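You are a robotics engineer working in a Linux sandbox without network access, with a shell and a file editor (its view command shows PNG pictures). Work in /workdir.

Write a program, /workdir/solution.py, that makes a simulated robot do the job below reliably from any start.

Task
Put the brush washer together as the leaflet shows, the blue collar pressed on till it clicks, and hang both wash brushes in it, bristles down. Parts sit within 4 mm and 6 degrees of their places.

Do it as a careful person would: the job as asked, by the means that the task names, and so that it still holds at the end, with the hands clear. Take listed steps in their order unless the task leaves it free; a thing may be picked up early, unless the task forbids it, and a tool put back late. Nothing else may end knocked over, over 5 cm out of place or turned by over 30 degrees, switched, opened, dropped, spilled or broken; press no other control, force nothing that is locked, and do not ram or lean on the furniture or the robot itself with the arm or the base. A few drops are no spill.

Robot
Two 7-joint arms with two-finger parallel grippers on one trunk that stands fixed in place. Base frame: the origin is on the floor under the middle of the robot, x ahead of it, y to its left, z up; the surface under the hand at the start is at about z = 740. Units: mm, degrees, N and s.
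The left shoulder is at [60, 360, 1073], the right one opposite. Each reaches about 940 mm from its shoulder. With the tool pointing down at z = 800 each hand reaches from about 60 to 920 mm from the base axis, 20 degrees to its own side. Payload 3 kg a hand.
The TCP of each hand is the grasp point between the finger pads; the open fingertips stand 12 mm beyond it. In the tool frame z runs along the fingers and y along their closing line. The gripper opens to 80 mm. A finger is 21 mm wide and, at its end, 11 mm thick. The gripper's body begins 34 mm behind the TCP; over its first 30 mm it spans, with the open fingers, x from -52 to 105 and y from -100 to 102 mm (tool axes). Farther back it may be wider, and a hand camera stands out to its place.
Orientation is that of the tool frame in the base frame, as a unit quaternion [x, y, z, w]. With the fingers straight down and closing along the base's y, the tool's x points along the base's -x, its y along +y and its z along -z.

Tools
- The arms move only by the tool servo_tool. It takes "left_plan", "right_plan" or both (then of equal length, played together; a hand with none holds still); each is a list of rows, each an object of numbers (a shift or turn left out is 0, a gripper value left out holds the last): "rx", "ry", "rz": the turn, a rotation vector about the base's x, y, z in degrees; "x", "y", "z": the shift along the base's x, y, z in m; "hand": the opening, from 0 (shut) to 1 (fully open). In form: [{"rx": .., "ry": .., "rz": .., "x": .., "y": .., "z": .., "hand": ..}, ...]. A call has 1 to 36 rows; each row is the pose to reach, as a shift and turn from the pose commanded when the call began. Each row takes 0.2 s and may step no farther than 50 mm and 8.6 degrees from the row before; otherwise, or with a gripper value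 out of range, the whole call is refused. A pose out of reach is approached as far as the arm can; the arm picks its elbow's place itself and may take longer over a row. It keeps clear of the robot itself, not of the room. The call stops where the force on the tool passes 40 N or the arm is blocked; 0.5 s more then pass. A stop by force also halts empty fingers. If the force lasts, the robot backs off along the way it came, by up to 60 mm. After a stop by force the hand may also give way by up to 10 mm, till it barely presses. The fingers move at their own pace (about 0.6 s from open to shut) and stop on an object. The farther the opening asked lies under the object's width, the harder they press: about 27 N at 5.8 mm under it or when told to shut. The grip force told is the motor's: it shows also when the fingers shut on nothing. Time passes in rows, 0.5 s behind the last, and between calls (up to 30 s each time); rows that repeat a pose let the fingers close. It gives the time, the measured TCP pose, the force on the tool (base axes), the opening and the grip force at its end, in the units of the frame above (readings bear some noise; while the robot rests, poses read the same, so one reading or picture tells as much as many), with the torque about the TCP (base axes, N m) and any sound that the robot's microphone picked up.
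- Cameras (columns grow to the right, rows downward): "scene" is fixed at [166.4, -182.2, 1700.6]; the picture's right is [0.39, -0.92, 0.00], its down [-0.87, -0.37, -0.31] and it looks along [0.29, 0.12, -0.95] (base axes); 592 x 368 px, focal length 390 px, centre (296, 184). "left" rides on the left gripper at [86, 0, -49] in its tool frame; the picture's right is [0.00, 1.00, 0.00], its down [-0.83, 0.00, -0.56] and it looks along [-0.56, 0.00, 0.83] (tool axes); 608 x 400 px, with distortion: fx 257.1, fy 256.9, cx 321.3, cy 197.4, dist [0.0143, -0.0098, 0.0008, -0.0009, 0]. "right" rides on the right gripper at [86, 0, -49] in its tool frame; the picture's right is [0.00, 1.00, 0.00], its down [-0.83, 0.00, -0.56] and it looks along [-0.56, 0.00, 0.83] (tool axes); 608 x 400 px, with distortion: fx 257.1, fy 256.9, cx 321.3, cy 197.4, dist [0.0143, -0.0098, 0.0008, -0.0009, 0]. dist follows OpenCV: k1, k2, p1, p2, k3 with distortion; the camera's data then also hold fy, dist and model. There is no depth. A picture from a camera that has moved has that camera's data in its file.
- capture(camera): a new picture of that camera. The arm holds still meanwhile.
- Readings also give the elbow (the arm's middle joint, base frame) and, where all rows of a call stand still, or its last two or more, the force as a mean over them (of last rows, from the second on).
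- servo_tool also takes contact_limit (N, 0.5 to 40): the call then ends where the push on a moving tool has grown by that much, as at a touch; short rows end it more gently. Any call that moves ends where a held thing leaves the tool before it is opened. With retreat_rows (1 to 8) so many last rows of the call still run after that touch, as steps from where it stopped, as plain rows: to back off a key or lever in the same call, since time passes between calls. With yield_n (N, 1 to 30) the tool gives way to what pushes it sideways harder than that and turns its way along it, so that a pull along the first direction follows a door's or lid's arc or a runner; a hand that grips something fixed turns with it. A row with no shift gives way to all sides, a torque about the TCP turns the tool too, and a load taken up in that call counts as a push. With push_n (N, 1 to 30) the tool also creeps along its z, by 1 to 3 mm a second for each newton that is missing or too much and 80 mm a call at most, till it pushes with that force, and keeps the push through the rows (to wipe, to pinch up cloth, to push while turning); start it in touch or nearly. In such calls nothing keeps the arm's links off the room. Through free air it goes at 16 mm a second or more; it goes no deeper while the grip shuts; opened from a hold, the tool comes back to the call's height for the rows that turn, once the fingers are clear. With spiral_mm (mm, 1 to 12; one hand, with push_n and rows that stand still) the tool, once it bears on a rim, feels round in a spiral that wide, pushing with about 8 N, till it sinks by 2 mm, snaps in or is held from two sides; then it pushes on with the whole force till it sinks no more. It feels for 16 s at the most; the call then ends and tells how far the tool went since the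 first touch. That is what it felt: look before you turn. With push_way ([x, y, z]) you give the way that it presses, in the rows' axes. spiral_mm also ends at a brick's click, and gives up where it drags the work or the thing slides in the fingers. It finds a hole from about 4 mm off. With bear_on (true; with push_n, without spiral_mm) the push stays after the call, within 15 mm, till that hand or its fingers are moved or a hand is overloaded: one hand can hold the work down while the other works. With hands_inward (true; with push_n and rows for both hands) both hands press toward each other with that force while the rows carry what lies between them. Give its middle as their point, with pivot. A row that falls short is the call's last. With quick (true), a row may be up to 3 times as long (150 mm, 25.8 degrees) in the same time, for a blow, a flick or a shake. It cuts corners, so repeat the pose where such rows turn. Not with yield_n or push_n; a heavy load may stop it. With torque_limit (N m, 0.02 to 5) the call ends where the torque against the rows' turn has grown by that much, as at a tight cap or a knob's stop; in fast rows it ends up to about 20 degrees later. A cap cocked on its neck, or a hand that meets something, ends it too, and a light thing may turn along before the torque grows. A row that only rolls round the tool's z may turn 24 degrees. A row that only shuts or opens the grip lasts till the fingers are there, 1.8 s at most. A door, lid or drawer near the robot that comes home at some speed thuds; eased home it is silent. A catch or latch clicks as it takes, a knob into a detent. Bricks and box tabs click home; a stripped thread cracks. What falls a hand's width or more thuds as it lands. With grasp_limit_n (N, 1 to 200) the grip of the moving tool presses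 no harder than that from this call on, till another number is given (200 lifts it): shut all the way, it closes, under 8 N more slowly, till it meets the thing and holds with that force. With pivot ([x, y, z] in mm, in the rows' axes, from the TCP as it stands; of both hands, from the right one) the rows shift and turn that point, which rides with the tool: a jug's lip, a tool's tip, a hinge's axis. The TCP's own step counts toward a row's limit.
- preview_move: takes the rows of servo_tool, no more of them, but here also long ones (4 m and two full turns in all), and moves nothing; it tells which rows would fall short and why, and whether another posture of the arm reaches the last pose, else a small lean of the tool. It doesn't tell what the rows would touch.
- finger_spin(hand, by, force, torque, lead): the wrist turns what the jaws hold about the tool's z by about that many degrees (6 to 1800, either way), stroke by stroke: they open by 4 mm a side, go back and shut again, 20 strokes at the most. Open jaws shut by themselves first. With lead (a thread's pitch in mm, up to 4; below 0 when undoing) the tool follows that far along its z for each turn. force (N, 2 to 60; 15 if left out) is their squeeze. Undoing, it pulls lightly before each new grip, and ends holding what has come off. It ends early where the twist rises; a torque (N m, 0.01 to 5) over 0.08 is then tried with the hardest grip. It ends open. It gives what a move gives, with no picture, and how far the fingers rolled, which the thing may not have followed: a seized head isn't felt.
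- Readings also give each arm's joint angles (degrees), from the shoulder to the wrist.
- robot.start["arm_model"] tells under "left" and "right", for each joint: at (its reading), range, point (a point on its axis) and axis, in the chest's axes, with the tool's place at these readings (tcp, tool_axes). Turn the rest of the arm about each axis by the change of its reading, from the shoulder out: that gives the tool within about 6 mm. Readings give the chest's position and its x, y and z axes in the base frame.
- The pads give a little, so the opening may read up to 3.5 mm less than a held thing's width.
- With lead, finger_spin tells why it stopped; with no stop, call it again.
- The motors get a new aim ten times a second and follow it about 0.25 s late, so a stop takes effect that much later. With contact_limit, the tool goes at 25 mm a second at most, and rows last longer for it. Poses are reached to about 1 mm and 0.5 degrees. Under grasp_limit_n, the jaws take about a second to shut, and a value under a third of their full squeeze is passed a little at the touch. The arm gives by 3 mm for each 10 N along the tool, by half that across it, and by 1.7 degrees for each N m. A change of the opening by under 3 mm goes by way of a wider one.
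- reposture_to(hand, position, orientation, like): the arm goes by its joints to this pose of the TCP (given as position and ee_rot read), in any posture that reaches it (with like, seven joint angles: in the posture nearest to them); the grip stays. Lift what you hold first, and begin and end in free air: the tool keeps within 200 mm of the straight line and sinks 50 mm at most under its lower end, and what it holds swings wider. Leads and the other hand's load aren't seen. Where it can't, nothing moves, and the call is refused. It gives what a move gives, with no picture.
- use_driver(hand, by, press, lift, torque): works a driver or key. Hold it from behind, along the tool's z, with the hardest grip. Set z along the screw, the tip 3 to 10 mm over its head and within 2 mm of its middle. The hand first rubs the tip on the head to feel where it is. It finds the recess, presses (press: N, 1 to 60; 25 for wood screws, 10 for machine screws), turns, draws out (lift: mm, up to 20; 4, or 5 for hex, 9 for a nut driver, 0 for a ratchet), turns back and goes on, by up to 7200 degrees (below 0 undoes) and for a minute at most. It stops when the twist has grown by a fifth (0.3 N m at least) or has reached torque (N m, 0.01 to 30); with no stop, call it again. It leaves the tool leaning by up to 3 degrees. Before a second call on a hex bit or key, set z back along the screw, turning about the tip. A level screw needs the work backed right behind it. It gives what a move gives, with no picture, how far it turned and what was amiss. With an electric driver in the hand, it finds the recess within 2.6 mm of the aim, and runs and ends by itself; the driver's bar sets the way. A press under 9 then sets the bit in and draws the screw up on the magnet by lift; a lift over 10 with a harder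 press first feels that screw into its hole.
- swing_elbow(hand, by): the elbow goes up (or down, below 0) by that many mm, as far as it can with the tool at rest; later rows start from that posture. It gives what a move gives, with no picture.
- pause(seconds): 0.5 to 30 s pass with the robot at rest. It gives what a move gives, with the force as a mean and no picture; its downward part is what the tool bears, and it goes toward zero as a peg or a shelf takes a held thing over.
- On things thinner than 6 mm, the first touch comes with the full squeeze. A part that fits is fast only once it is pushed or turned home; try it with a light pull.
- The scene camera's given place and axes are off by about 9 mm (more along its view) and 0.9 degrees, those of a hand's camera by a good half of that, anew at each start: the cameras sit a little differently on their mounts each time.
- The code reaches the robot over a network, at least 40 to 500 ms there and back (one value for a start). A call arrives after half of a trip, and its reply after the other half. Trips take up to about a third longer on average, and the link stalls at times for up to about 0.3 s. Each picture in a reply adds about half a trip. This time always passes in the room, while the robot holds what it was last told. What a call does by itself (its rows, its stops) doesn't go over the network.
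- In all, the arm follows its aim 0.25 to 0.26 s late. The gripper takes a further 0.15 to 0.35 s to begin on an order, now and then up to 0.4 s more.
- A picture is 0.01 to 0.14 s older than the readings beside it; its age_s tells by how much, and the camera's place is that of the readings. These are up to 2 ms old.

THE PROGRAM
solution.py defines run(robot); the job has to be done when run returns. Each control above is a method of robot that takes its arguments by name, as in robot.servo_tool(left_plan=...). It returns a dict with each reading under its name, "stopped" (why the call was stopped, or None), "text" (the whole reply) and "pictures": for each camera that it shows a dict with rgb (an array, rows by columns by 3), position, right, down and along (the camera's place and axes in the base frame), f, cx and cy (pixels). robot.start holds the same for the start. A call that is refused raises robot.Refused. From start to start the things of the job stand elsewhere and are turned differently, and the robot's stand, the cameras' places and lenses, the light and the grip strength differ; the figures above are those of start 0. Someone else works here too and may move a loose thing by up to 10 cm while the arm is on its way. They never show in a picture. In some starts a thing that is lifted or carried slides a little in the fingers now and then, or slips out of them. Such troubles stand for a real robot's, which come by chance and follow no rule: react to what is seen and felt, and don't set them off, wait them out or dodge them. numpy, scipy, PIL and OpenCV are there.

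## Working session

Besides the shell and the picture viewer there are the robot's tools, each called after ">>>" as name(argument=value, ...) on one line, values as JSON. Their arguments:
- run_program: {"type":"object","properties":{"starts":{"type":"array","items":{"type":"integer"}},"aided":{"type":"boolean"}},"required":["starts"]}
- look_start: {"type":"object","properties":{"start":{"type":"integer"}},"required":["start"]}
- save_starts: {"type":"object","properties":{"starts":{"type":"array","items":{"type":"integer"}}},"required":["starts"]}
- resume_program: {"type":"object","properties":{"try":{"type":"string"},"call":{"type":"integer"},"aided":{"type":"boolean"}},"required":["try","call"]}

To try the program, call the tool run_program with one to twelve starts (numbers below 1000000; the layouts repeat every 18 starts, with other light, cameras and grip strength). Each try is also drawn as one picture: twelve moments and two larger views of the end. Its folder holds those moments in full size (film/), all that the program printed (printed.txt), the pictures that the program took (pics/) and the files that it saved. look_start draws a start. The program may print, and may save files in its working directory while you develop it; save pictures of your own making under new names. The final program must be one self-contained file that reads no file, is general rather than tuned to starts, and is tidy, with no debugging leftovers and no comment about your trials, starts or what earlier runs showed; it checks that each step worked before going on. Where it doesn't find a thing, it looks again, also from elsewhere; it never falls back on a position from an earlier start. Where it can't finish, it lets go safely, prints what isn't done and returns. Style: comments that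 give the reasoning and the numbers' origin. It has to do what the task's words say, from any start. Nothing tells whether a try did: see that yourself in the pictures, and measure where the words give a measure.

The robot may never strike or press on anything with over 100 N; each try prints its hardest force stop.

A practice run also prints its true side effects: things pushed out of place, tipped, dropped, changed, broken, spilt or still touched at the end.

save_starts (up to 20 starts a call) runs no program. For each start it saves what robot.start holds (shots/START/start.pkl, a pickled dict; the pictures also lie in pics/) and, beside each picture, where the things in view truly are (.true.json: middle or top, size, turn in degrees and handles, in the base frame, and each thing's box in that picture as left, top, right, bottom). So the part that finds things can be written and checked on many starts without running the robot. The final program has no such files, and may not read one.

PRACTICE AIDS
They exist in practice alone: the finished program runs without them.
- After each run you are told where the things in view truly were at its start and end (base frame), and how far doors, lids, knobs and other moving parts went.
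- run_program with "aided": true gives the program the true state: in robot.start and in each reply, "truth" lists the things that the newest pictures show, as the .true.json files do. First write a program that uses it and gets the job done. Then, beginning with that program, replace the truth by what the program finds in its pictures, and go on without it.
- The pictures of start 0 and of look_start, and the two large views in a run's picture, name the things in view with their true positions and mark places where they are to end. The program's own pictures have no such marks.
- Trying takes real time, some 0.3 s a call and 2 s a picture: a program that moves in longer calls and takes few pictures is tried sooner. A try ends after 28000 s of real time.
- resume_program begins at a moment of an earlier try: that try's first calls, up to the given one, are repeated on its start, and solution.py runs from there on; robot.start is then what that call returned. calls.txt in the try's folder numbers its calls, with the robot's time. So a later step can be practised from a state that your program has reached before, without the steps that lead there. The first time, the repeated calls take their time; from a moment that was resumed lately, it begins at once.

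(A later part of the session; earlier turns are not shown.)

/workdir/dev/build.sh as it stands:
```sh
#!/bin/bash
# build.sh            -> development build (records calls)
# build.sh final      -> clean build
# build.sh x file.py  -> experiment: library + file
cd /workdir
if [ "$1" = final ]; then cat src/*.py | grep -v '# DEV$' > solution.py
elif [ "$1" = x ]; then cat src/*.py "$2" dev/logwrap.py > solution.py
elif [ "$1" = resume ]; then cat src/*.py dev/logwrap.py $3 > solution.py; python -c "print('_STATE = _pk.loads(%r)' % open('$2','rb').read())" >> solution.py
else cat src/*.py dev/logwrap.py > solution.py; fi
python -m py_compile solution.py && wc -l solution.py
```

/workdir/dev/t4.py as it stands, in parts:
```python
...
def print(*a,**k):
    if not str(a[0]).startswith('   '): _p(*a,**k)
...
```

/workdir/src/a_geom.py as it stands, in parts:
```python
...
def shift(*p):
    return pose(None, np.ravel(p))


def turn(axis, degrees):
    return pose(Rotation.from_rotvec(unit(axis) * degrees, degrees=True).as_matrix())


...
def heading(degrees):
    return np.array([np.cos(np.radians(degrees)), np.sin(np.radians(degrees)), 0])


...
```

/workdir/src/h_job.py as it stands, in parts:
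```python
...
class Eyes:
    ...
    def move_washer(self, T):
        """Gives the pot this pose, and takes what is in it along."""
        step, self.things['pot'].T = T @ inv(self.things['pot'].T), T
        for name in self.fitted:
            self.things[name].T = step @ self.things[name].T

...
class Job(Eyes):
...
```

>>> run_program(starts=[78,79,80,81,82,83,84,85,86,87,88,89])

```text
start 78: the program ran to its end; ended at 502 s after 211 calls; force stops 0; side effects: none; picture: runs/033_start78/film.png
truly, at the start (base frame, mm): washer pot middle [561.0, 23.0, 789.0], turned 12.0 degrees; scrub sieve middle [569.0, 201.0, 793.0], turned 66.0 degrees; square post middle [765.0, -5.0, 764.0], turned -19.0 degrees; brush hanger middle [578.0, -301.0, 753.0], turned 49.0 degrees; green wash brush middle [606.0, -205.0, 765.0], turned -90.0 degrees; yellow wash brush middle [606.0, -140.0, 765.0], turned -90.0 degrees; splash collar middle [783.0, 214.0, 762.0], turned 104.0 degrees; brush washer board middle [655.0, -10.0, 753.0], turned -90.0 degrees
truly, at the end (base frame, mm): washer pot middle [561.0, 23.0, 789.0], turned 12.0 degrees; scrub sieve middle [548.0, 20.0, 805.0], turned 29.0 degrees; square post middle [609.0, 33.0, 831.0], turned 102.0 degrees; brush hanger middle [569.0, 24.0, 886.0], turned 12.0 degrees; green wash brush middle [533.0, 16.0, 878.0], turned 57.0 degrees; yellow wash brush middle [566.0, 24.0, 879.0], turned -56.0 degrees; splash collar middle [550.0, 20.0, 832.0], turned 46.0 degrees
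post: the post is not where it was
The brush washer is put together, with both brushes in it.
calls 212 pictures 91 real 913 cpu 132

start 79: the program ran to its end; ended at 586 s after 211 calls; force stops 0; side effects: none; picture: runs/033_start79/film.png
truly, at the start (base frame, mm): washer pot middle [419.0, 100.0, 789.0], turned -166.0 degrees; scrub sieve middle [463.0, 384.0, 785.0], turned 133.0 degrees; square post middle [656.0, 134.0, 764.0], turned 7.0 degrees; brush hanger middle [722.0, -60.0, 753.0], turned -92.0 degrees; green wash brush middle [494.0, -65.0, 765.0], turned -91.0 degrees; yellow wash brush middle [495.0, 0.0, 765.0], turned -91.0 degrees; splash collar middle [590.0, 345.0, 763.0], turned -113.0 degrees; brush washer board middle [546.0, 130.0, 753.0], turned -91.0 degrees
truly, at the end (base frame, mm): washer pot middle [419.0, 100.0, 789.0], turned -166.0 degrees; scrub sieve middle [431.0, 104.0, 805.0], turned 58.0 degrees; square post middle [372.0, 88.0, 831.0], turned 104.0 degrees; brush hanger middle [411.0, 97.0, 886.0], turned -166.0 degrees; green wash brush middle [447.0, 106.0, 878.0], turned -123.0 degrees; yellow wash brush middle [414.0, 98.0, 879.0], turned -59.0 degrees; splash collar middle [430.0, 102.0, 832.0], turned -153.0 degrees
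The brush washer is put together, with both brushes in it.
calls 212 pictures 89 real 981 cpu 130

start 80: the program ran to its end; ended at 406 s after 185 calls; force stops 0; side effects: none; picture: runs/033_start80/film.png
truly, at the start (base frame, mm): washer pot middle [501.0, 44.0, 789.0], turned -75.0 degrees; scrub sieve middle [326.0, -33.0, 785.0], turned -16.0 degrees; square post middle [615.0, 29.0, 764.0], turned -65.0 degrees; brush hanger middle [678.0, 89.0, 762.0], turned 127.0 degrees; green wash brush middle [460.0, -175.0, 765.0], turned -89.0 degrees; yellow wash brush middle [459.0, -110.0, 765.0], turned -89.0 degrees; splash collar middle [425.0, 246.0, 763.0], turned -127.0 degrees; brush washer board middle [505.0, 22.0, 753.0], turned -89.0 degrees; brush washer leaflet middle [851.0, 80.0, 873.0], turned -91.0 degrees
truly, at the end (base frame, mm): washer pot middle [501.0, 44.0, 789.0], turned -75.0 degrees; scrub sieve middle [500.0, 55.0, 805.0], turned -40.0 degrees; square post middle [513.0, -3.0, 831.0], turned 105.0 degrees; brush hanger middle [503.0, 36.0, 886.0], turned -75.0 degrees; green wash brush middle [493.0, 73.0, 878.0], turned -60.0 degrees; yellow wash brush middle [502.0, 40.0, 879.0], turned -30.0 degrees; splash collar middle [498.0, 55.0, 832.0], turned -162.0 degrees
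The brush washer is put together, with both brushes in it.
calls 186 pictures 81 real 841 cpu 103

start 81: the program ran to its end; ended at 452 s after 202 calls; force stops 0; side effects: none; picture: runs/033_start81/film.png
truly, at the start (base frame, mm): washer pot middle [463.0, 98.0, 789.0], turned -101.0 degrees; scrub sieve middle [417.0, 266.0, 793.0], turned 145.0 degrees; square post middle [662.0, 68.0, 764.0], turned -20.0 degrees; brush hanger middle [597.0, 83.0, 764.0], turned 43.0 degrees; green wash brush middle [500.0, -131.0, 765.0], turned -91.0 degrees; yellow wash brush middle [501.0, -66.0, 765.0], turned -91.0 degrees; splash collar middle [621.0, 309.0, 763.0], turned 50.0 degrees; brush washer leaflet middle [871.0, 30.0, 873.0], turned -84.0 degrees; brush washer board middle [552.0, 64.0, 753.0], turned -91.0 degrees
truly, at the end (base frame, mm): washer pot middle [463.0, 98.0, 789.0], turned -101.0 degrees; scrub sieve middle [463.0, 110.0, 805.0], turned 145.0 degrees; square post middle [453.0, 50.0, 831.0], turned 79.0 degrees; brush hanger middle [461.0, 90.0, 886.0], turned -101.0 degrees; green wash brush middle [469.0, 127.0, 878.0], turned -44.0 degrees; yellow wash brush middle [462.0, 94.0, 879.0], turned -27.0 degrees; splash collar middle [465.0, 109.0, 832.0], turned -4.0 degrees
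The brush washer is put together, with both brushes in it.
calls 203 pictures 87 real 805 cpu 108

start 82: the program ran to its end; ended at 738 s after 272 calls; force stops 0; side effects: none; picture: runs/033_start82/film.png
truly, at the start (base frame, mm): washer pot middle [573.0, 64.0, 789.0], turned -7.0 degrees; scrub sieve middle [533.0, 221.0, 793.0], turned 135.0 degrees; square post middle [701.0, 33.0, 764.0], turned -48.0 degrees; brush hanger middle [735.0, -98.0, 764.0], turned -134.0 degrees; green wash brush middle [549.0, -173.0, 765.0], turned -88.0 degrees; yellow wash brush middle [546.0, -108.0, 765.0], turned -88.0 degrees; splash collar middle [693.0, 225.0, 763.0], turned 18.0 degrees; brush washer board middle [591.0, 24.0, 753.0], turned -88.0 degrees; brush washer leaflet middle [942.0, 10.0, 873.0], turned -89.0 degrees
truly, at the end (base frame, mm): washer pot middle [573.0, 64.0, 789.0], turned -7.0 degrees; scrub sieve middle [561.0, 64.0, 805.0], turned -135.0 degrees; square post middle [621.0, 58.0, 831.0], turned 83.0 degrees; brush hanger middle [581.0, 63.0, 886.0], turned -7.0 degrees; green wash brush middle [543.0, 67.0, 878.0], turned 96.0 degrees; yellow wash brush middle [577.0, 63.0, 879.0], turned -26.0 degrees; splash collar middle [561.0, 65.0, 832.0], turned 3.0 degrees
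sieve: the sieve has slipped out of the fingers
hanger: the hanger has slipped out of the fingers
The brush washer is put together, with both brushes in it.
calls 273 pictures 107 real 1179 cpu 216

start 83: the program ran to its end; ended at 713 s after 255 calls; force stops 0; side effects: none; picture: runs/033_start83/film.png
truly, at the start (base frame, mm): washer pot middle [569.0, -43.0, 789.0], turned 85.0 degrees; scrub sieve middle [400.0, 134.0, 789.0], turned -42.0 degrees; square post middle [663.0, -6.0, 764.0], turned 120.0 degrees; brush hanger middle [661.0, -262.0, 762.0], turned -36.0 degrees; green wash brush middle [497.0, -201.0, 765.0], turned -92.0 degrees; yellow wash brush middle [499.0, -136.0, 765.0], turned -92.0 degrees; splash collar middle [677.0, 240.0, 761.0], turned -25.0 degrees; brush washer board middle [553.0, -8.0, 753.0], turned -92.0 degrees
truly, at the end (base frame, mm): washer pot middle [569.0, -43.0, 789.0], turned 85.0 degrees; scrub sieve middle [569.0, -54.0, 805.0], turned -73.0 degrees; square post middle [574.0, 6.0, 831.0], turned 175.0 degrees; brush hanger middle [570.0, -35.0, 886.0], turned 85.0 degrees; green wash brush middle [567.0, -73.0, 878.0], turned 176.0 degrees; yellow wash brush middle [570.0, -37.0, 879.0], turned -171.0 degrees; splash collar middle [568.0, -54.0, 832.0], turned -71.0 degrees
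post: the post has slipped out of the fingers
post: the post has slipped out of the fingers
The brush washer is put together, with both brushes in it.
calls 256 pictures 101 real 1144 cpu 180

start 84: the program ran to its end; ended at 436 s after 189 calls; force stops 0; side effects: none; picture: runs/033_start84/film.png
truly, at the start (base frame, mm): washer pot middle [542.0, 151.0, 789.0], turned 132.0 degrees; scrub sieve middle [474.0, 381.0, 789.0], turned -2.0 degrees; square post middle [656.0, 144.0, 764.0], turned -98.0 degrees; brush hanger middle [658.0, -35.0, 764.0], turned 55.0 degrees; green wash brush middle [497.0, -57.0, 765.0], turned -90.0 degrees; yellow wash brush middle [497.0, 8.0, 765.0], turned -90.0 degrees; splash collar middle [632.0, 366.0, 763.0], turned -23.0 degrees; brush washer leaflet middle [863.0, 67.0, 873.0], turned -93.0 degrees; brush washer board middle [546.0, 139.0, 753.0], turned -90.0 degrees
truly, at the end (base frame, mm): washer pot middle [542.0, 151.0, 789.0], turned 132.0 degrees; scrub sieve middle [550.0, 141.0, 805.0], turned -69.0 degrees; square post middle [509.0, 187.0, 831.0], turned -138.0 degrees; brush hanger middle [536.0, 157.0, 886.0], turned 132.0 degrees; green wash brush middle [561.0, 129.0, 878.0], turned -93.0 degrees; yellow wash brush middle [539.0, 155.0, 879.0], turned -60.0 degrees; splash collar middle [549.0, 143.0, 832.0], turned -59.0 degrees
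The brush washer is put together, with both brushes in it.
calls 190 pictures 80 real 793 cpu 101

start 85: the program ran to its end; ended at 508 s after 210 calls; force stops 0; side effects: none; picture: runs/033_start85/film.png
truly, at the start (base frame, mm): washer pot middle [442.0, 88.0, 789.0], turned 86.0 degrees; scrub sieve middle [384.0, 249.0, 790.0], turned -95.0 degrees; square post middle [658.0, 82.0, 764.0], turned -16.0 degrees; brush hanger middle [636.0, -189.0, 753.0], turned 2.0 degrees; green wash brush middle [504.0, -124.0, 765.0], turned -88.0 degrees; yellow wash brush middle [502.0, -59.0, 765.0], turned -88.0 degrees; splash collar middle [690.0, 305.0, 760.0], turned 108.0 degrees; brush washer board middle [548.0, 73.0, 753.0], turned -88.0 degrees; brush washer leaflet middle [888.0, 27.0, 873.0], turned -90.0 degrees
truly, at the end (base frame, mm): washer pot middle [441.0, 87.0, 789.0], turned 86.0 degrees; scrub sieve middle [440.0, 74.0, 805.0], turned -61.0 degrees; square post middle [445.0, 136.0, 831.0], turned -94.0 degrees; brush hanger middle [442.0, 95.0, 886.0], turned 86.0 degrees; green wash brush middle [439.0, 59.0, 878.0], turned 175.0 degrees; yellow wash brush middle [441.0, 93.0, 879.0], turned -49.0 degrees; splash collar middle [440.0, 76.0, 832.0], turned 82.0 degrees
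yellow: the right arm has no clear way
The brush washer is put together, with both brushes in it.
calls 211 pictures 83 real 924 cpu 138

start 86: the program ran to its end; ended at 493 s after 187 calls; force stops 0; side effects: none; picture: runs/033_start86/film.png
truly, at the start (base frame, mm): washer pot middle [509.0, 47.0, 789.0], turned -50.0 degrees; scrub sieve middle [581.0, 297.0, 790.0], turned -122.0 degrees; square post middle [713.0, 57.0, 764.0], turned 0.0 degrees; brush hanger middle [595.0, -175.0, 764.0], turned 3.0 degrees; green wash brush middle [537.0, -129.0, 765.0], turned -95.0 degrees; yellow wash brush middle [542.0, -64.0, 765.0], turned -95.0 degrees; splash collar middle [742.0, 205.0, 763.0], turned 131.0 degrees; brush washer board middle [603.0, 62.0, 753.0], turned -95.0 degrees
truly, at the end (base frame, mm): washer pot middle [509.0, 47.0, 789.0], turned -50.0 degrees; scrub sieve middle [502.0, 55.0, 805.0], turned 160.0 degrees; square post middle [541.0, 9.0, 831.0], turned 130.0 degrees; brush hanger middle [514.0, 41.0, 886.0], turned -50.0 degrees; green wash brush middle [489.0, 69.0, 878.0], turned -5.0 degrees; yellow wash brush middle [513.0, 43.0, 879.0], turned -34.0 degrees; splash collar middle [502.0, 56.0, 832.0], turned 107.0 degrees
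The brush washer is put together, with both brushes in it.
calls 188 pictures 73 real 846 cpu 123

start 87: the program ran to its end; ended at 467 s after 194 calls; force stops 0; side effects: none; picture: runs/033_start87/film.png
truly, at the start (base frame, mm): washer pot middle [549.0, 38.0, 789.0], turned -95.0 degrees; scrub sieve middle [629.0, 277.0, 785.0], turned -87.0 degrees; square post middle [743.0, 17.0, 764.0], turned -15.0 degrees; brush hanger middle [675.0, -3.0, 764.0], turned -67.0 degrees; green wash brush middle [586.0, -185.0, 765.0], turned -90.0 degrees; yellow wash brush middle [585.0, -120.0, 765.0], turned -90.0 degrees; splash collar middle [775.0, 183.0, 763.0], turned 23.0 degrees; brush washer board middle [633.0, 11.0, 753.0], turned -90.0 degrees; brush washer leaflet middle [971.0, -37.0, 873.0], turned -92.0 degrees
truly, at the end (base frame, mm): washer pot middle [549.0, 37.0, 789.0], turned -95.0 degrees; scrub sieve middle [550.0, 48.0, 805.0], turned -152.0 degrees; square post middle [545.0, -11.0, 831.0], turned 85.0 degrees; brush hanger middle [549.0, 29.0, 886.0], turned -95.0 degrees; green wash brush middle [551.0, 67.0, 878.0], turned -50.0 degrees; yellow wash brush middle [549.0, 33.0, 879.0], turned 11.0 degrees; splash collar middle [550.0, 49.0, 832.0], turned -9.0 degrees
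The brush washer is put together, with both brushes in it.
calls 195 pictures 83 real 795 cpu 103

start 88: the program ran to its end; ended at 550 s after 246 calls; force stops 0; side effects: none; picture: runs/033_start88/film.png
truly, at the start (base frame, mm): washer pot middle [605.0, 10.0, 789.0], turned 41.0 degrees; scrub sieve middle [547.0, 184.0, 793.0], turned -156.0 degrees; square post middle [715.0, -21.0, 764.0], turned -85.0 degrees; brush hanger middle [770.0, -144.0, 761.0], turned -81.0 degrees; green wash brush middle [539.0, -207.0, 765.0], turned -95.0 degrees; yellow wash brush middle [545.0, -142.0, 765.0], turned -95.0 degrees; splash collar middle [668.0, 245.0, 760.0], turned -95.0 degrees; brush washer board middle [605.0, -16.0, 753.0], turned -95.0 degrees
truly, at the end (base frame, mm): washer pot middle [605.0, 10.0, 789.0], turned 41.0 degrees; scrub sieve middle [597.0, 2.0, 805.0], turned -167.0 degrees; square post middle [642.0, 43.0, 831.0], turned 131.0 degrees; brush hanger middle [611.0, 16.0, 886.0], turned 41.0 degrees; green wash brush middle [583.0, -9.0, 878.0], turned 150.0 degrees; yellow wash brush middle [609.0, 13.0, 879.0], turned 176.0 degrees; splash collar middle [596.0, 3.0, 832.0], turned -115.0 degrees
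collar: the collar has slipped out of the fingers
post: the post is not where it was
The brush washer is put together, with both brushes in it.
calls 247 pictures 107 real 1077 cpu 203

start 89: the program ran to its end; ended at 445 s after 196 calls; force stops 0; side effects: none; picture: runs/033_start89/film.png
truly, at the start (base frame, mm): washer pot middle [562.0, 20.0, 789.0], turned -168.0 degrees; scrub sieve middle [404.0, 132.0, 783.0], turned 1.0 degrees; square post middle [700.0, 58.0, 764.0], turned 54.0 degrees; brush hanger middle [723.0, -135.0, 764.0], turned 93.0 degrees; green wash brush middle [536.0, -139.0, 765.0], turned -91.0 degrees; yellow wash brush middle [537.0, -74.0, 765.0], turned -91.0 degrees; splash collar middle [707.0, 270.0, 763.0], turned -17.0 degrees; brush washer board middle [590.0, 55.0, 753.0], turned -91.0 degrees; brush washer leaflet middle [909.0, 143.0, 873.0], turned -84.0 degrees
truly, at the end (base frame, mm): washer pot middle [562.0, 20.0, 789.0], turned -168.0 degrees; scrub sieve middle [572.0, 23.0, 805.0], turned -89.0 degrees; square post middle [514.0, 10.0, 831.0], turned 12.0 degrees; brush hanger middle [554.0, 18.0, 886.0], turned -168.0 degrees; green wash brush middle [590.0, 26.0, 878.0], turned -50.0 degrees; yellow wash brush middle [557.0, 19.0, 879.0], turned -12.0 degrees; splash collar middle [573.0, 22.0, 832.0], turned -51.0 degrees
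hanger: the hanger has slipped out of the fingers
The brush washer is put together, with both brushes in it.
calls 197 pictures 85 real 874 cpu 132
```

```bash
cd /workdir; cp -r src dev/src_bak8; for r in 020 026 032 033; do cat runs/${r}_*/printed.txt; done | grep -v "^calls" | sort | uniq -c | sort -rn | head -30; echo; ls runs | cut -d_ -f1 | uniq -c | tr '\n' ' '; echo; grep -l "pot is not where" runs/*/printed.txt
```

```text
     39 The brush washer is put together, with both brushes in it.
      8 hanger: the hanger has slipped out of the fingers
      7 sieve: no grip on the sieve leads to its place
      6 sieve: the sieve is not to be found
      6 post: the post has slipped out of the fingers
      6 post: the post does not go in
      6 no way to overturn
      5 sieve: the sieve has slipped out of the fingers
      5 post: the post is not where it was
      3 collar: the collar has slipped out of the fingers
      2 post: the hand touched something on its way to the post
      2 Not done: sieve, collar, post, hanger, yellow, green, last look.
      1 yellow: the right arm has no clear way
      1 post: the pot is not where it was
      1 post: the left arm has no clear way
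      1 hanger: no grip on the hanger leads to its place
      1 collar: the right arm has no clear way
      1 Not done: post, hanger, yellow, green, last look.

      1 002       1 003       1 004       1 005       1 006       1 007       6 008       1 009       1 010       1 011       1 012       1 013       1 014       2 015       3 016       6 017      10 018       1 019      12 020       1 021       1 022      12 023       1 024       1 025      12 026       1 027       1 028       1 029       8 030      12 031       6 032      12 033 
runs/011_start8/printed.txt
runs/014_start8/printed.txt
runs/032_start54/printed.txt
```

```bash
cd /workdir; cat src/d_find.py
```

```text
# ------------------------------------------------------------ finding a thing

# Hue and least saturation of the painted parts. The wood is duller than the yellow brush in any light.
PAINT = {'collar': (215, 0.45), 'hanger': (3, 0.4), 'yellow': (49, 0.58), 'green': (135, 0.35)}

# How each thing may lie, likeliest first: its turn about its x and y axes, and the bearings worth trying.
ROUND, ANY, FINE = [0], np.arange(0, 360, 10), np.arange(0, 360, 5)
LIES = {
    'board': [(0, 0, np.arange(-15, 15.1, 1.5))],
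    'leaflet': [(0, 0, np.arange(-24, 24.1, 1.5))],
    'pot': [(0, 0, np.arange(0, 360, 6))],
    'sieve': [(0, 0, ROUND), (0, 16, ANY[::3]), (0, 36, ANY[::2])] + [(0, tip, FINE) for tip in (115, 105, 124)],
    'collar': [(0, 0, ROUND), (0, 12, ANY[::3]), (180, 0, ROUND), (0, 28, ANY[::3]), (180, 20, ANY[::3])],
    'post': [(0, 90, np.arange(0, 180, 3)), (0, 83, np.arange(0, 360, 3))],
    'hanger': [(0, 0, ANY), (0, 10, ANY), (0, -10, ANY), (20, 0, ANY), (-20, 0, ANY), (90, 0, ANY), (-90, 0, ANY),
               (180, 9, ANY)],
    'yellow': [(0, 90, np.arange(0, 360, 3))],
    'green': [(0, 90, np.arange(0, 360, 3))],
}


def paint(view, name):
    """How much each pixel has the part's colour, from 0 to 1."""
    hue, saturation, value = cv2.split(cv2.cvtColor(view.smooth / 255, cv2.COLOR_RGB2HSV))
    off = np.abs((hue - PAINT[name][0] + 180) % 360 - 180)
    wide = 12 if name in ('yellow', 'hanger') else 30       # the brown ferrules lie between these two
    return (np.clip((wide - off) / 5 + 1, 0, 1) * np.clip((saturation - PAINT[name][1]) / 0.12 + 0.5, 0, 1)
            * np.clip(value / 0.05 - 1, 0, 1))


def painted_points(name):
    """Points well inside the painted bulk of a part."""
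    if name == 'collar':
        return np.array(circle(0, 0, 9, 39, 16))
    if name == 'hanger':
        bar = [(x, y, 6) for x in (-85, -64, -58, -30, -20, -10, 0) for y in (-5, 5)]
        return np.array(bar + [(0, 0, 19)] * 2, float)
    return np.outer(np.arange(66, 175, 8), Z)


def colouring(thing, views, others):
    """How much of the part's colour the pictures show where it should be."""
    if thing.name not in PAINT:
        return 1.0
    P, seen = apply(thing.T, painted_points(thing.name)), []
    for view in views:
        pixels, C = view.project(P)
        keep = view.shows(pixels, C) & ~hidden(P, view.T[:3, 3], [o for o in others if o.name != thing.name])
        if keep.any():
            seen += list(view.sample(pixels[keep][None], paint(view, thing.name))[0])
    return float(np.sum(seen) / (len(seen) + 1))


def belief(thing, views, others):
    """How well edges and colour bear out a pose. True poses score about 0.6 or more, false ones under 0.4."""
    local, agree = agreement(thing, views, others)
    # A handful of points may chance to lie before a like background, so they prove nothing.
    shown = [(agree[mark].sum() + 1) / (mark.sum() + 2) / 0.4 for mark in marks(thing.name, local) if mark.sum() > 7]
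    return float(agree.sum() / (len(agree) + 8) * min(1.0, colouring(thing, views, others) / 0.5, *shown))


def marks(name, local):
    """Groups of a grey part's edge points that each have to show, as other rims resemble the rest: the post's
    ends; the sieve's disc, and its stem."""
    z = local[:, 2]
    return {'post': [np.abs(z - POST_LENGTH / 2) > POST_LENGTH / 2 - 1], 'sieve': [z < 13, z > 13]}.get(name, [])


class Chart:
    """The pictures laid out as maps of level planes. What truly lies in a plane falls on the same spot of its
    map from every camera. A map has 8 layers for edges of 8 directions, and one for the part's colour."""

    CELL = 2.5

    def __init__(self, name, views, known, area):
        self.views, self.maps = views, {}
        # The maps reach beyond the area as far as the thing may stick out of it.
        self.border = int(np.linalg.norm(SKIN[name] - MIDDLE[name], axis=1).max() / self.CELL) + 4
        self.corner = np.array(area[0], float)
        self.size = tuple(((area[1] - self.corner) / self.CELL).astype(int))
        self.colours = [paint(view, name) if name in PAINT else np.ones(view.open.shape, np.float32) for view in views]
        self.free = [view.open.copy() for view in views]
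        for view, free in zip(views, self.free):
            for thing in known:
                pixels, C = view.project(apply(thing.T, SKIN[thing.name]))
                if thing.name not in (name, 'board') and (C[:, 2] > 25).sum() > 2:
                    cv2.fillConvexPoly(free, cv2.convexHull(pixels[C[:, 2] > 25].round().astype(np.int32)), 0)
                elif (thing.name, name) == ('board', 'post'):       # its rim would outshine the grey post
                    rim = np.vstack([Line(BOARD_RIM - depth * Z, step=2).points for depth in (0, 5, BOARD_THICK)])
                    pixels, C = view.project(apply(thing.T, rim))
                    for u, v in pixels[view.shows(pixels, C, 0)]:
                        cv2.circle(free, (round(u), round(v)), 2, 0, -1)

    def level(self, z):
        z = 3 * round(z / 3)
        if z not in self.maps:
            size = tuple(n + 2 * self.border for n in self.size)
            grid = (np.indices(size).reshape(2, -1).T - self.border) * self.CELL + self.corner
            P = np.column_stack([grid, np.full(len(grid), z)])
            total, weights = np.zeros((9, *size), np.float32), np.full(size, 0.05, np.float32)
            for view, free, colour in zip(self.views, self.free, self.colours):
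                pixels, C = view.project(P)
                # A view counts by its pixels to the mm, which fall off with distance and slant.
                far = np.linalg.norm(C, axis=1)
                sharp = view.f[0] * abs(view.T[2, 3] - z) / far ** 2 * (C[:, 2] > 0.55 * far)
                u, v = pixels.T.reshape(2, *size).astype(np.float32)
                weight = cv2.erode(cv2.remap(free, u, v, cv2.INTER_NEAREST), None) * np.minimum(
                    sharp, 0.6).reshape(size).astype(np.float32)
                image = cv2.remap(view.smooth, u, v, cv2.INTER_LINEAR)
                dx, dy = cv2.Sobel(image, -1, 0, 1) / 4, cv2.Sobel(image, -1, 1, 0) / 4
                # Doubled angles, as an edge and its reverse are the same edge.
                cos2, sin2 = (dx * dx - dy * dy).sum(2), 2 * (dx * dy).sum(2)
                power = np.hypot(cos2, sin2) + 1e-6
                strength = 1 - np.exp(-np.sqrt(power) / 30)
                for k in range(8):
                    match = np.maximum(0, -(cos2 * math.cos(k * np.pi / 4) + sin2 * math.sin(k * np.pi / 4)) / power)
                    total[k] += weight * strength * match ** 2
                total[8] += weight * cv2.remap(colour, u, v, cv2.INTER_LINEAR)
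                weights += weight
            total /= weights
            # Hatching of all directions at once, as in print or clutter, is no sign of any one edge.
            total[:8] -= 0.5 * total[:8].mean(0)
            self.maps[z] = total
        return self.maps[z]

    def mean(self, points, layers):
        """The mean of the maps under these points, for each place that their origin could have."""
        total = np.zeros(self.size, np.float32)
        for point, layer in zip(points, layers):
            i, j = np.round(point[:2] / self.CELL).astype(int) + self.border
            total += self.level(point[2])[layer, i:i + self.size[0], j:j + self.size[1]]
        return total / len(points)

    def scan(self, name, lie, floors, count):
        """The likeliest poses of a thing that lies in this way on one of the floors."""
        found = []
        for floor in floors:
            T = turn(Y, lie[1]) @ turn(X, lie[0])
            middle = apply(T, MIDDLE[name])
            low = apply(T, SKIN[name])[:, 2].min() if name in ORDER else 0
            thing = Thing(name, shift(-middle[0], -middle[1], floor - low) @ T)
            local, tangent = thing.edges(4000 * Z)
            P, along = apply(thing.T, local), tangent @ T[:3, :3].T
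            keep = np.flatnonzero(~hidden(P, 4000 * Z, [thing]) & (np.abs(along[:, 2]) < 0.9) & (P[:, 2] < floor + 100))
            groups = [keep[np.linspace(0, len(keep) - 1, min(len(keep), 70)).astype(int)]]
            groups += [keep[mark] for mark in marks(name, local[keep])[:1]]
            for yaw in lie[2]:
                spin, score = turn(Z, yaw), 1.0
                layers = np.round((np.degrees(np.arctan2(along[:, 1], along[:, 0])) + yaw) / 22.5).astype(int) % 8
                for group in groups:
                    score = score * np.maximum(0, self.mean(apply(spin, P[group]), layers[group]))
                if name in PAINT:
                    inside = apply(spin @ thing.T, painted_points(name))
                    score *= self.mean(inside, [8] * len(inside))
                for _ in range(3):
                    i, j = np.unravel_index(score.argmax(), self.size)
                    place = np.array([i, j]) * self.CELL + self.corner
                    found.append((score[i, j], place, yaw, shift(*place, 0) @ spin @ thing.T))
                    score[max(i - 8, 0):i + 9, max(j - 8, 0):j + 9] = 0
        best = []
        for score, place, yaw, T in sorted(found, key=lambda row: -row[0]):
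            if score > 0.003 and all(norm(place - p) > 15 or abs((yaw - a + 180) % 360 - 180) > 35 for p, a, _ in best):
                best.append((place, yaw, T))
                if len(best) == count:
                    break
        return [T for _, _, T in best]


def lying(name, T):
    """A thing that rests about so: it may be elsewhere on the bench, but hardly higher, and only small things tip."""
    rise, tip = (2, 0.05) if name in ('board', 'leaflet', 'pot') else (5, 8)
    if name != 'hanger' and abs(T[2, 2]) < 0.9:     # the post lies on a face; round parts are given the same roll
        T = frame(T[:3, 2], Z, T[:3, 3])
    return Thing(name, T, (12, 12, rise, tip, tip, 10), shift(apply(T, MIDDLE[name])))


def refine(thing, views, others, reaches=(6, 4, 3, 2, 1.5, 1.5)):
    """Fits one thing with the cameras held fast, and tells how well it is borne out."""
    fit([thing], views, others, reaches, cameras=0)
    return belief(thing, views, others)


def polish(thing, views, others, trials, enough):
    """Fits a thing, and unless it is then well borne out, fits it again from each trial pose and keeps the best."""
    score = refine(thing, views, others)
    for trial in trials:
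        if score > enough:
            break
        before, thing.T = thing.T, trial
        borne = refine(thing, views, others, (8, 6, 4, 3, 2, 1.5))
        thing.T, score = (thing.T, borne) if borne > score + 0.01 else (before, score)
    return score


def jostled(thing, axes, steps):
    """The thing's pose shifted and turned by each of the steps, either way, in the frame `axes`."""
    return [nudged(axes, sign * np.array(step, float)) @ inv(axes) @ thing.T for step in steps for sign in (1, -1)]


def find(name, views, known, area, floors, count=3, possible=lambda thing: True):
    """The best possible pose for a thing in an area (its least and greatest x and y), and how well it is borne out."""
    chart, best, score = Chart(name, views[-6:], known, area), None, 0.0
    if name in PAINT:       # only where its colour is strongest is worth a close search
        colour = cv2.GaussianBlur(chart.level(floors[0] + 12)[8], (0, 0), 8)
        spots = (np.argwhere(colour >= 0.7 * colour.max()) - chart.border) * chart.CELL + chart.corner
        if colour.max() < 0.02:
            return None, 0.0
        chart = Chart(name, views[-6:], known, (spots.min(0) - 35, spots.max(0) + 35))
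    for lie in LIES[name]:
        things = [lying(name, T) for T in chart.scan(name, lie, floors, count)]
        for borne, thing in sorted(((refine(thing, views, known), thing) for thing in things), key=lambda r: -r[0])[:3]:
            if name in ORDER and score < 0.6:
                thing = lying(name, thing.T)
                steps = [(*(5 * thing.T[:3, 2]), 0, 0, 0), (0, 0, 8, 0, 0, 0), (0, 0, 0, 7, 0, 0), (0, 0, 0, 0, 7, 0)]
                trials = [lying(name, T).T for T in jostled(thing, shift(thing.middle), steps)]
                borne = polish(thing, views, known, trials, 0.72)
            if borne > score and possible(thing):
                best, score = thing, borne
        if score >= 0.6:
            break
    if name == 'hanger' and best:       # but for its cap, it looks much the same upside down or end for end
        bar = shift(-40.3, 0, BAR_THICK / 2)
        for turned in [lying(name, best.T @ bar @ turn(axis, 180) @ inv(bar)) for axis in (X, Y, Z)]:
            if (borne := refine(turned, views, known)) > score:
                best, score = turned, borne
    return best, score


def calibrate(pot, board, views):
    """Fits the cameras' mounts, with pot and board as the target. Returns how well the worst view bears the pot out."""
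    for view in views:
        # The stated place may be too far off for the fit to catch, so the pot is first sought in each view alone.
        seen, _ = find('pot', [view], [], (pot.middle[:2] - 45, pot.middle[:2] + 45), [board.T[2, 3]], count=2)
        if seen is not None and angle(seen.T[:3, 0], pot.T[:3, 0]) < 10:
            view.noise.T = inv(view.stated @ view.mount.T) @ pot.T @ inv(seen.T) @ view.T
    fit([pot], views, reaches=(3, 3, 2), cameras=2)
    fit([board], views, [pot], reaches=(16, 10, 6, 4), cameras=0)
    fit([pot, board], views, reaches=(4, 3, 2, 1.5, 1.5), cameras=2)
    return min((support(pot, [view]) for view in views if len(view.outline(pot, [])[0]) > 60), default=0)
```

```bash
cd /workdir; cat > dev/x_pot.py <<'EOF'


# ---- development only: falsify where the washer is believed to be, as if it had been moved, to rehearse finding it again
_rng = np.random.default_rng()
_WHEN = set(_rng.choice(['sieve', 'collar', 'post', 'hanger', 'yellow'], 2, replace=False))
_take = Job.take
def _taking(self, thing, *a):
    arm = _take(self, thing, *a)
    if thing.name in _WHEN:
        _WHEN.discard(thing.name)
        T = self.things['pot'].T
        far, way, spin = _rng.uniform(15, 90), _rng.uniform(0, 360), _rng.uniform(-20, 20)
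        print('moved washer before', thing.name, 'from', T[:3, 3].round(1), 'by %.0f mm, %.0f deg' % (far, spin))
        self.move_washer(shift(far * heading(way)) @ T @ turn(Z, spin))
    return arm
Job.take = _taking
EOF
dev/build.sh x dev/x_pot.py
```

```text
2106 solution.py
```

>>> run_program(starts=[54,55,56,57,58,59])

```text
start 54: the program ran to its end; ended at 720 s after 263 calls; force stops 0; side effects: none; picture: runs/034_start54/film.png
truly, at the start (base frame, mm): washer pot middle [480.0, -82.0, 789.0], turned 158.0 degrees; scrub sieve middle [403.0, 193.0, 783.0], turned -23.0 degrees; square post middle [595.0, -62.0, 764.0], turned 101.0 degrees; brush hanger middle [627.0, -254.0, 764.0], turned -46.0 degrees; green wash brush middle [435.0, -262.0, 765.0], turned -90.0 degrees; yellow wash brush middle [435.0, -197.0, 765.0], turned -90.0 degrees; splash collar middle [566.0, 155.0, 763.0], turned -107.0 degrees; brush washer board middle [485.0, -66.0, 753.0], turned -90.0 degrees
truly, at the end (base frame, mm): washer pot middle [479.0, -83.0, 789.0], turned 158.0 degrees; scrub sieve middle [489.0, -88.0, 805.0], turned -10.0 degrees; square post middle [434.0, -64.0, 831.0], turned -112.0 degrees; brush hanger middle [472.0, -80.0, 886.0], turned 158.0 degrees; green wash brush middle [507.0, -93.0, 878.0], turned 173.0 degrees; yellow wash brush middle [475.0, -81.0, 879.0], turned -7.0 degrees; splash collar middle [490.0, -87.0, 832.0], turned -150.0 degrees
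sieve: the sieve has slipped out of the fingers
sieve: the sieve has slipped out of the fingers
sieve: the sieve is not seen in its place
moved washer before hanger from [490.8 -86.7 751.2] by 67 mm, 5 deg
hanger: the pot is not where it was
moved washer before yellow from [490.8 -86.3 751.2] by 50 mm, -20 deg
yellow: the pot is not where it was
The brush washer is put together, with both brushes in it.
calls 264 pictures 102 real 985 cpu 215

start 55: the program ran to its end; ended at 549 s after 216 calls; force stops 0; side effects: none; picture: runs/034_start55/film.png
truly, at the start (base frame, mm): washer pot middle [659.0, 124.0, 789.0], turned 92.0 degrees; scrub sieve middle [612.0, 327.0, 789.0], turned 94.0 degrees; square post middle [765.0, 95.0, 764.0], turned -94.0 degrees; brush hanger middle [539.0, 13.0, 764.0], turned 168.0 degrees; green wash brush middle [606.0, -106.0, 765.0], turned -90.0 degrees; yellow wash brush middle [606.0, -41.0, 765.0], turned -90.0 degrees; splash collar middle [794.0, 318.0, 761.0], turned -34.0 degrees; brush washer board middle [655.0, 90.0, 753.0], turned -90.0 degrees
truly, at the end (base frame, mm): washer pot middle [658.0, 124.0, 789.0], turned 92.0 degrees; scrub sieve middle [658.0, 114.0, 805.0], turned 37.0 degrees; square post middle [657.0, 173.0, 831.0], turned 2.0 degrees; brush hanger middle [658.0, 132.0, 886.0], turned 92.0 degrees; green wash brush middle [659.0, 95.0, 878.0], turned 168.0 degrees; yellow wash brush middle [659.0, 129.0, 879.0], turned -180.0 degrees; splash collar middle [659.0, 113.0, 832.0], turned -59.0 degrees
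moved washer before sieve from [658.9 112.5 750.7] by 33 mm, 6 deg
sieve: the pot is not where it was
moved washer before post from [658.6 112.7 750.7] by 36 mm, 5 deg
post: the pot is not where it was
The brush washer is put together, with both brushes in it.
calls 217 pictures 89 real 816 cpu 161

start 56: the program ran to its end; ended at 671 s after 239 calls; force stops 0; side effects: none; picture: runs/034_start56/film.png
truly, at the start (base frame, mm): washer pot middle [435.0, -13.0, 789.0], turned -30.0 degrees; scrub sieve middle [479.0, 200.0, 793.0], turned 123.0 degrees; square post middle [660.0, 5.0, 764.0], turned -13.0 degrees; brush hanger middle [504.0, -287.0, 759.0], turned -73.0 degrees; green wash brush middle [504.0, -199.0, 765.0], turned -89.0 degrees; yellow wash brush middle [503.0, -134.0, 765.0], turned -89.0 degrees; splash collar middle [642.0, 255.0, 761.0], turned 132.0 degrees; brush washer board middle [550.0, -2.0, 753.0], turned -89.0 degrees; brush washer leaflet middle [870.0, 84.0, 873.0], turned -99.0 degrees
truly, at the end (base frame, mm): washer pot middle [435.0, -13.0, 789.0], turned -30.0 degrees; scrub sieve middle [425.0, -6.0, 805.0], turned 132.0 degrees; square post middle [477.0, -37.0, 831.0], turned 150.0 degrees; brush hanger middle [442.0, -17.0, 886.0], turned -30.0 degrees; green wash brush middle [409.0, 1.0, 878.0], turned 24.0 degrees; yellow wash brush middle [439.0, -15.0, 879.0], turned -44.0 degrees; splash collar middle [425.0, -7.0, 832.0], turned 151.0 degrees
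sieve: the sieve is not where it was
moved washer before sieve from [424.2  -7.4 750.4] by 56 mm, 8 deg
sieve: the pot is not where it was
moved washer before collar from [424.   -7.7 750.4] by 57 mm, -16 deg
collar: the pot is not where it was
The brush washer is put together, with both brushes in it.
calls 240 pictures 95 real 912 cpu 203

start 57: the program ran to its end; ended at 1168 s after 196 calls; force stops 0; side effects: bw sieve on the floor; picture: runs/034_start57/film.png
truly, at the start (base frame, mm): washer pot middle [657.0, 103.0, 789.0], turned 98.0 degrees; scrub sieve middle [493.0, 206.0, 789.0], turned -163.0 degrees; square post middle [764.0, 120.0, 764.0], turned 101.0 degrees; brush hanger middle [605.0, -189.0, 753.0], turned -28.0 degrees; green wash brush middle [601.0, -78.0, 765.0], turned -91.0 degrees; yellow wash brush middle [603.0, -13.0, 765.0], turned -91.0 degrees; splash collar middle [789.0, 361.0, 760.0], turned -77.0 degrees; brush washer board middle [654.0, 117.0, 753.0], turned -91.0 degrees
truly, at the end (base frame, mm): washer pot middle [657.0, 103.0, 789.0], turned 98.0 degrees; scrub sieve middle [675.0, -105.0, 23.0], turned -106.0 degrees; square post middle [764.0, 120.0, 764.0], turned 3.0 degrees; brush hanger middle [605.0, -189.0, 753.0], turned -28.0 degrees; green wash brush middle [601.0, -78.0, 765.0], turned -91.0 degrees; yellow wash brush middle [603.0, -13.0, 765.0], turned -91.0 degrees; splash collar middle [789.0, 361.0, 760.0], turned -77.0 degrees
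sieve: the sieve has slipped out of the fingers
sieve: the sieve is not to be found
sieve: the sieve is not to be found
sieve: the sieve is not to be found
Not done: sieve, collar, post, hanger, yellow, green, last look.
calls 197 pictures 80 real 1560 cpu 841

start 58: the program ran to its end; ended at 420 s after 156 calls; force stops 0; side effects: none; picture: runs/034_start58/film.png
truly, at the start (base frame, mm): washer pot middle [474.0, 87.0, 789.0], turned -17.0 degrees; scrub sieve middle [440.0, 278.0, 789.0], turned -33.0 degrees; square post middle [706.0, 83.0, 764.0], turned -6.0 degrees; brush hanger middle [723.0, -56.0, 764.0], turned 138.0 degrees; green wash brush middle [538.0, -110.0, 765.0], turned -93.0 degrees; yellow wash brush middle [541.0, -45.0, 765.0], turned -93.0 degrees; splash collar middle [701.0, 303.0, 763.0], turned -156.0 degrees; brush washer board middle [596.0, 83.0, 753.0], turned -93.0 degrees; brush washer leaflet middle [916.0, -17.0, 873.0], turned -97.0 degrees
truly, at the end (base frame, mm): washer pot middle [474.0, 87.0, 789.0], turned -17.0 degrees; scrub sieve middle [464.0, 91.0, 805.0], turned -10.0 degrees; brush hanger middle [482.0, 84.0, 886.0], turned -17.0 degrees; green wash brush middle [538.0, -110.0, 765.0], turned -93.0 degrees; yellow wash brush middle [541.0, -44.0, 765.0], turned -92.0 degrees; splash collar middle [463.0, 90.0, 832.0], turned 158.0 degrees
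moved washer before collar from [463.   90.3 750.5] by 51 mm, -11 deg
collar: the pot is not where it was
moved washer before yellow from [462.8  89.9 750.5] by 37 mm, -4 deg
yellow: the left arm has no clear way
yellow: the left arm has no clear way
yellow: the left arm has no clear way
yellow: the left arm has no clear way
yellow: the left arm has no clear way
yellow: the left arm has no clear way
yellow: the left arm has no clear way
yellow: the left arm has no clear way
Not done: yellow, green, last look.
calls 157 pictures 65 real 627 cpu 142

start 59: the program ran to its end; ended at 536 s after 209 calls; force stops 0; side effects: none; picture: runs/034_start59/film.png
truly, at the start (base frame, mm): washer pot middle [521.0, 91.0, 789.0], turned -66.0 degrees; scrub sieve middle [419.0, 306.0, 785.0], turned -149.0 degrees; square post middle [701.0, 83.0, 764.0], turned -10.0 degrees; brush hanger middle [793.0, 27.0, 753.0], turned -86.0 degrees; green wash brush middle [541.0, -117.0, 765.0], turned -90.0 degrees; yellow wash brush middle [542.0, -52.0, 765.0], turned -90.0 degrees; splash collar middle [703.0, 332.0, 761.0], turned 65.0 degrees; brush washer board middle [591.0, 78.0, 753.0], turned -90.0 degrees
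truly, at the end (base frame, mm): washer pot middle [521.0, 91.0, 789.0], turned -66.0 degrees; scrub sieve middle [515.0, 102.0, 805.0], turned -124.0 degrees; square post middle [541.0, 46.0, 831.0], turned 114.0 degrees; brush hanger middle [524.0, 83.0, 886.0], turned -66.0 degrees; green wash brush middle [510.0, 118.0, 878.0], turned -59.0 degrees; yellow wash brush middle [522.0, 87.0, 879.0], turned -20.0 degrees; splash collar middle [516.0, 101.0, 832.0], turned -42.0 degrees
moved washer before collar from [516.8 102.2 751.1] by 68 mm, 4 deg
collar: the pot is not where it was
moved washer before yellow from [516.2 102.2 751.1] by 59 mm, 13 deg
yellow: the pot is not where it was
The brush washer is put together, with both brushes in it.
calls 210 pictures 87 real 781 cpu 164
```

```bash
cd /workdir; grep -n -E "plan|gap|lost|heard|spot sieve|setback" runs/034_start57/log.txt | cut -c1-220 | head -14; echo; tail -n 32 runs/034_start58/log.txt | cut -c1-230
```

```text
9:   spot sieve 0.78 (array([500.41, 208.86, 758.9 ]), array([-0.26, -0.08,  0.96]))
12:   plan sieve left cost 2.6 grip at [ 0.  0. 77.] along [-0.34  0.   -0.94] x [-0.94  0.    0.34]
15:   gap 12.1 miss [ 0.31 -0.88  0.33  0.03  0.05  0.03] [-0.17 -0.18 -0.16]
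16:      heard thud
17:      lost: stopped in row 7 (left hand): the held thing left the tool; the commanded pose is now the measured one 0.1 [482.3 203.  880.8] {'heard': 'thud', 'stopped in row 7 (left hand)': 'the held thing left the too
19:!! setback at call 31 [('left', None, 0.1, array([482.3, 203. , 880.8])), ('right', None, 79.9, array([ 288. , -558.6, 1088.7]))] {'sieve'}
22:   spot sieve 0.17 (array([549.44,  15.98, 801.16]), array([ 0.01,  0.83, -0.56]))
23:   spot sieve 0.41 (array([599.05,  -5.06, 746.88]), array([ 0.04,  0.95, -0.31]))
25:   spot sieve 0.16 (array([600.63,  13.58, 781.95]), array([-0.01,  0.89, -0.47]))
26:   spot sieve 0.15 (array([646.88, 187.63, 785.54]), array([-0.12,  0.85, -0.51]))
27:   spot sieve 0.14 (array([524.21, -42.49, 751.33]), array([ 0.03, -0.1 ,  0.99]))
29:   spot sieve 0.52 (array([656.25, 161.69, 742.22]), array([ 0.1 , -0.83,  0.55]))
30:   spot sieve 0.15 (array([690.91, 137.29, 755.57]), array([-0.15, -0.06,  0.99]))
32:   spot sieve 0.24 (array([743.4 ,  46.32, 759.98]), array([-0.98,  0.01, -0.21]))

-- call 144 clock 339.3 cpu 114 ['sieve', 'collar', 'post', 'hanger']
   plan yellow left cost 13.4 grip at [  6.89  -1.22 121.  ] along [-0.95  0.17  0.26] x [ 0.25 -0.04  0.97]
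   plan yellow left cost 17.6 grip at [ 3.5 -0.  82. ] along [-0.97  0.    0.26] x [-0.26  0.   -0.97]
   there yellow 0.80 moved 1.2 [ 0.03  0.61  0.07 -0.09  0.26  0.  ]
   there yellow 0.67 moved 1.9 [ 1.45 -0.1  -1.23 -0.03 -0.49 -0.  ]
   gap 7.5 miss [-0.46 -0.42  1.08 -0.24 -0.23  0.03] [-0.1  -0.22 -0.17]
moved washer before yellow from [462.8  89.9 750.5] by 37 mm, -4 deg
yellow: the left arm has no clear way
!! setback at call 151 [('left', 'yellow', 7.5, array([552.4, -45.9, 828.3])), ('right', None, 30.5, array([ 290.2, -558.8, 1089.7]))] set()
-- call 151 clock 399.8 cpu 137 ['sieve', 'collar', 'post', 'hanger']
yellow: the left arm has no clear way
!! setback at call 151 [('left', 'yellow', 7.5, array([552.4, -45.9, 828.3])), ('right', None, 30.5, array([ 290.2, -558.8, 1089.7]))] set()
-- call 151 clock 399.8 cpu 138 ['sieve', 'collar', 'post', 'hanger']
yellow: the left arm has no clear way
!! setback at call 151 [('left', 'yellow', 7.5, array([552.4, -45.9, 828.3])), ('right', None, 30.5, array([ 290.2, -558.8, 1089.7]))] set()
-- call 151 clock 399.8 cpu 138 ['sieve', 'collar', 'post', 'hanger']
yellow: the left arm has no clear way
!! setback at call 151 [('left', 'yellow', 7.5, array([552.4, -45.9, 828.3])), ('right', None, 30.5, array([ 290.2, -558.8, 1089.7]))] set()
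-- call 151 clock 399.8 cpu 139 ['sieve', 'collar', 'post', 'hanger']
yellow: the left arm has no clear way
!! setback at call 151 [('left', 'yellow', 7.5, array([552.4, -45.9, 828.3])), ('right', None, 30.5, array([ 290.2, -558.8, 1089.7]))] set()
-- call 151 clock 399.8 cpu 139 ['sieve', 'collar', 'post', 'hanger']
yellow: the left arm has no clear way
!! setback at call 151 [('left', 'yellow', 7.5, array([552.4, -45.9, 828.3])), ('right', None, 30.5, array([ 290.2, -558.8, 1089.7]))] set()
-- call 151 clock 399.8 cpu 140 ['sieve', 'collar', 'post', 'hanger']
yellow: the left arm has no clear way
!! setback at call 151 [('left', 'yellow', 7.5, array([552.4, -45.9, 828.3])), ('right', None, 30.5, array([ 290.2, -558.8, 1089.7]))] set()
-- call 151 clock 399.8 cpu 140 ['sieve', 'collar', 'post', 'hanger']
yellow: the left arm has no clear way
!! setback at call 151 [('left', 'yellow', 7.5, array([552.4, -45.9, 828.3])), ('right', None, 30.5, array([ 290.2, -558.8, 1089.7]))] set()
Not done: yellow, green, last look.
calls 157 pictures 65 real 627 cpu 142
```

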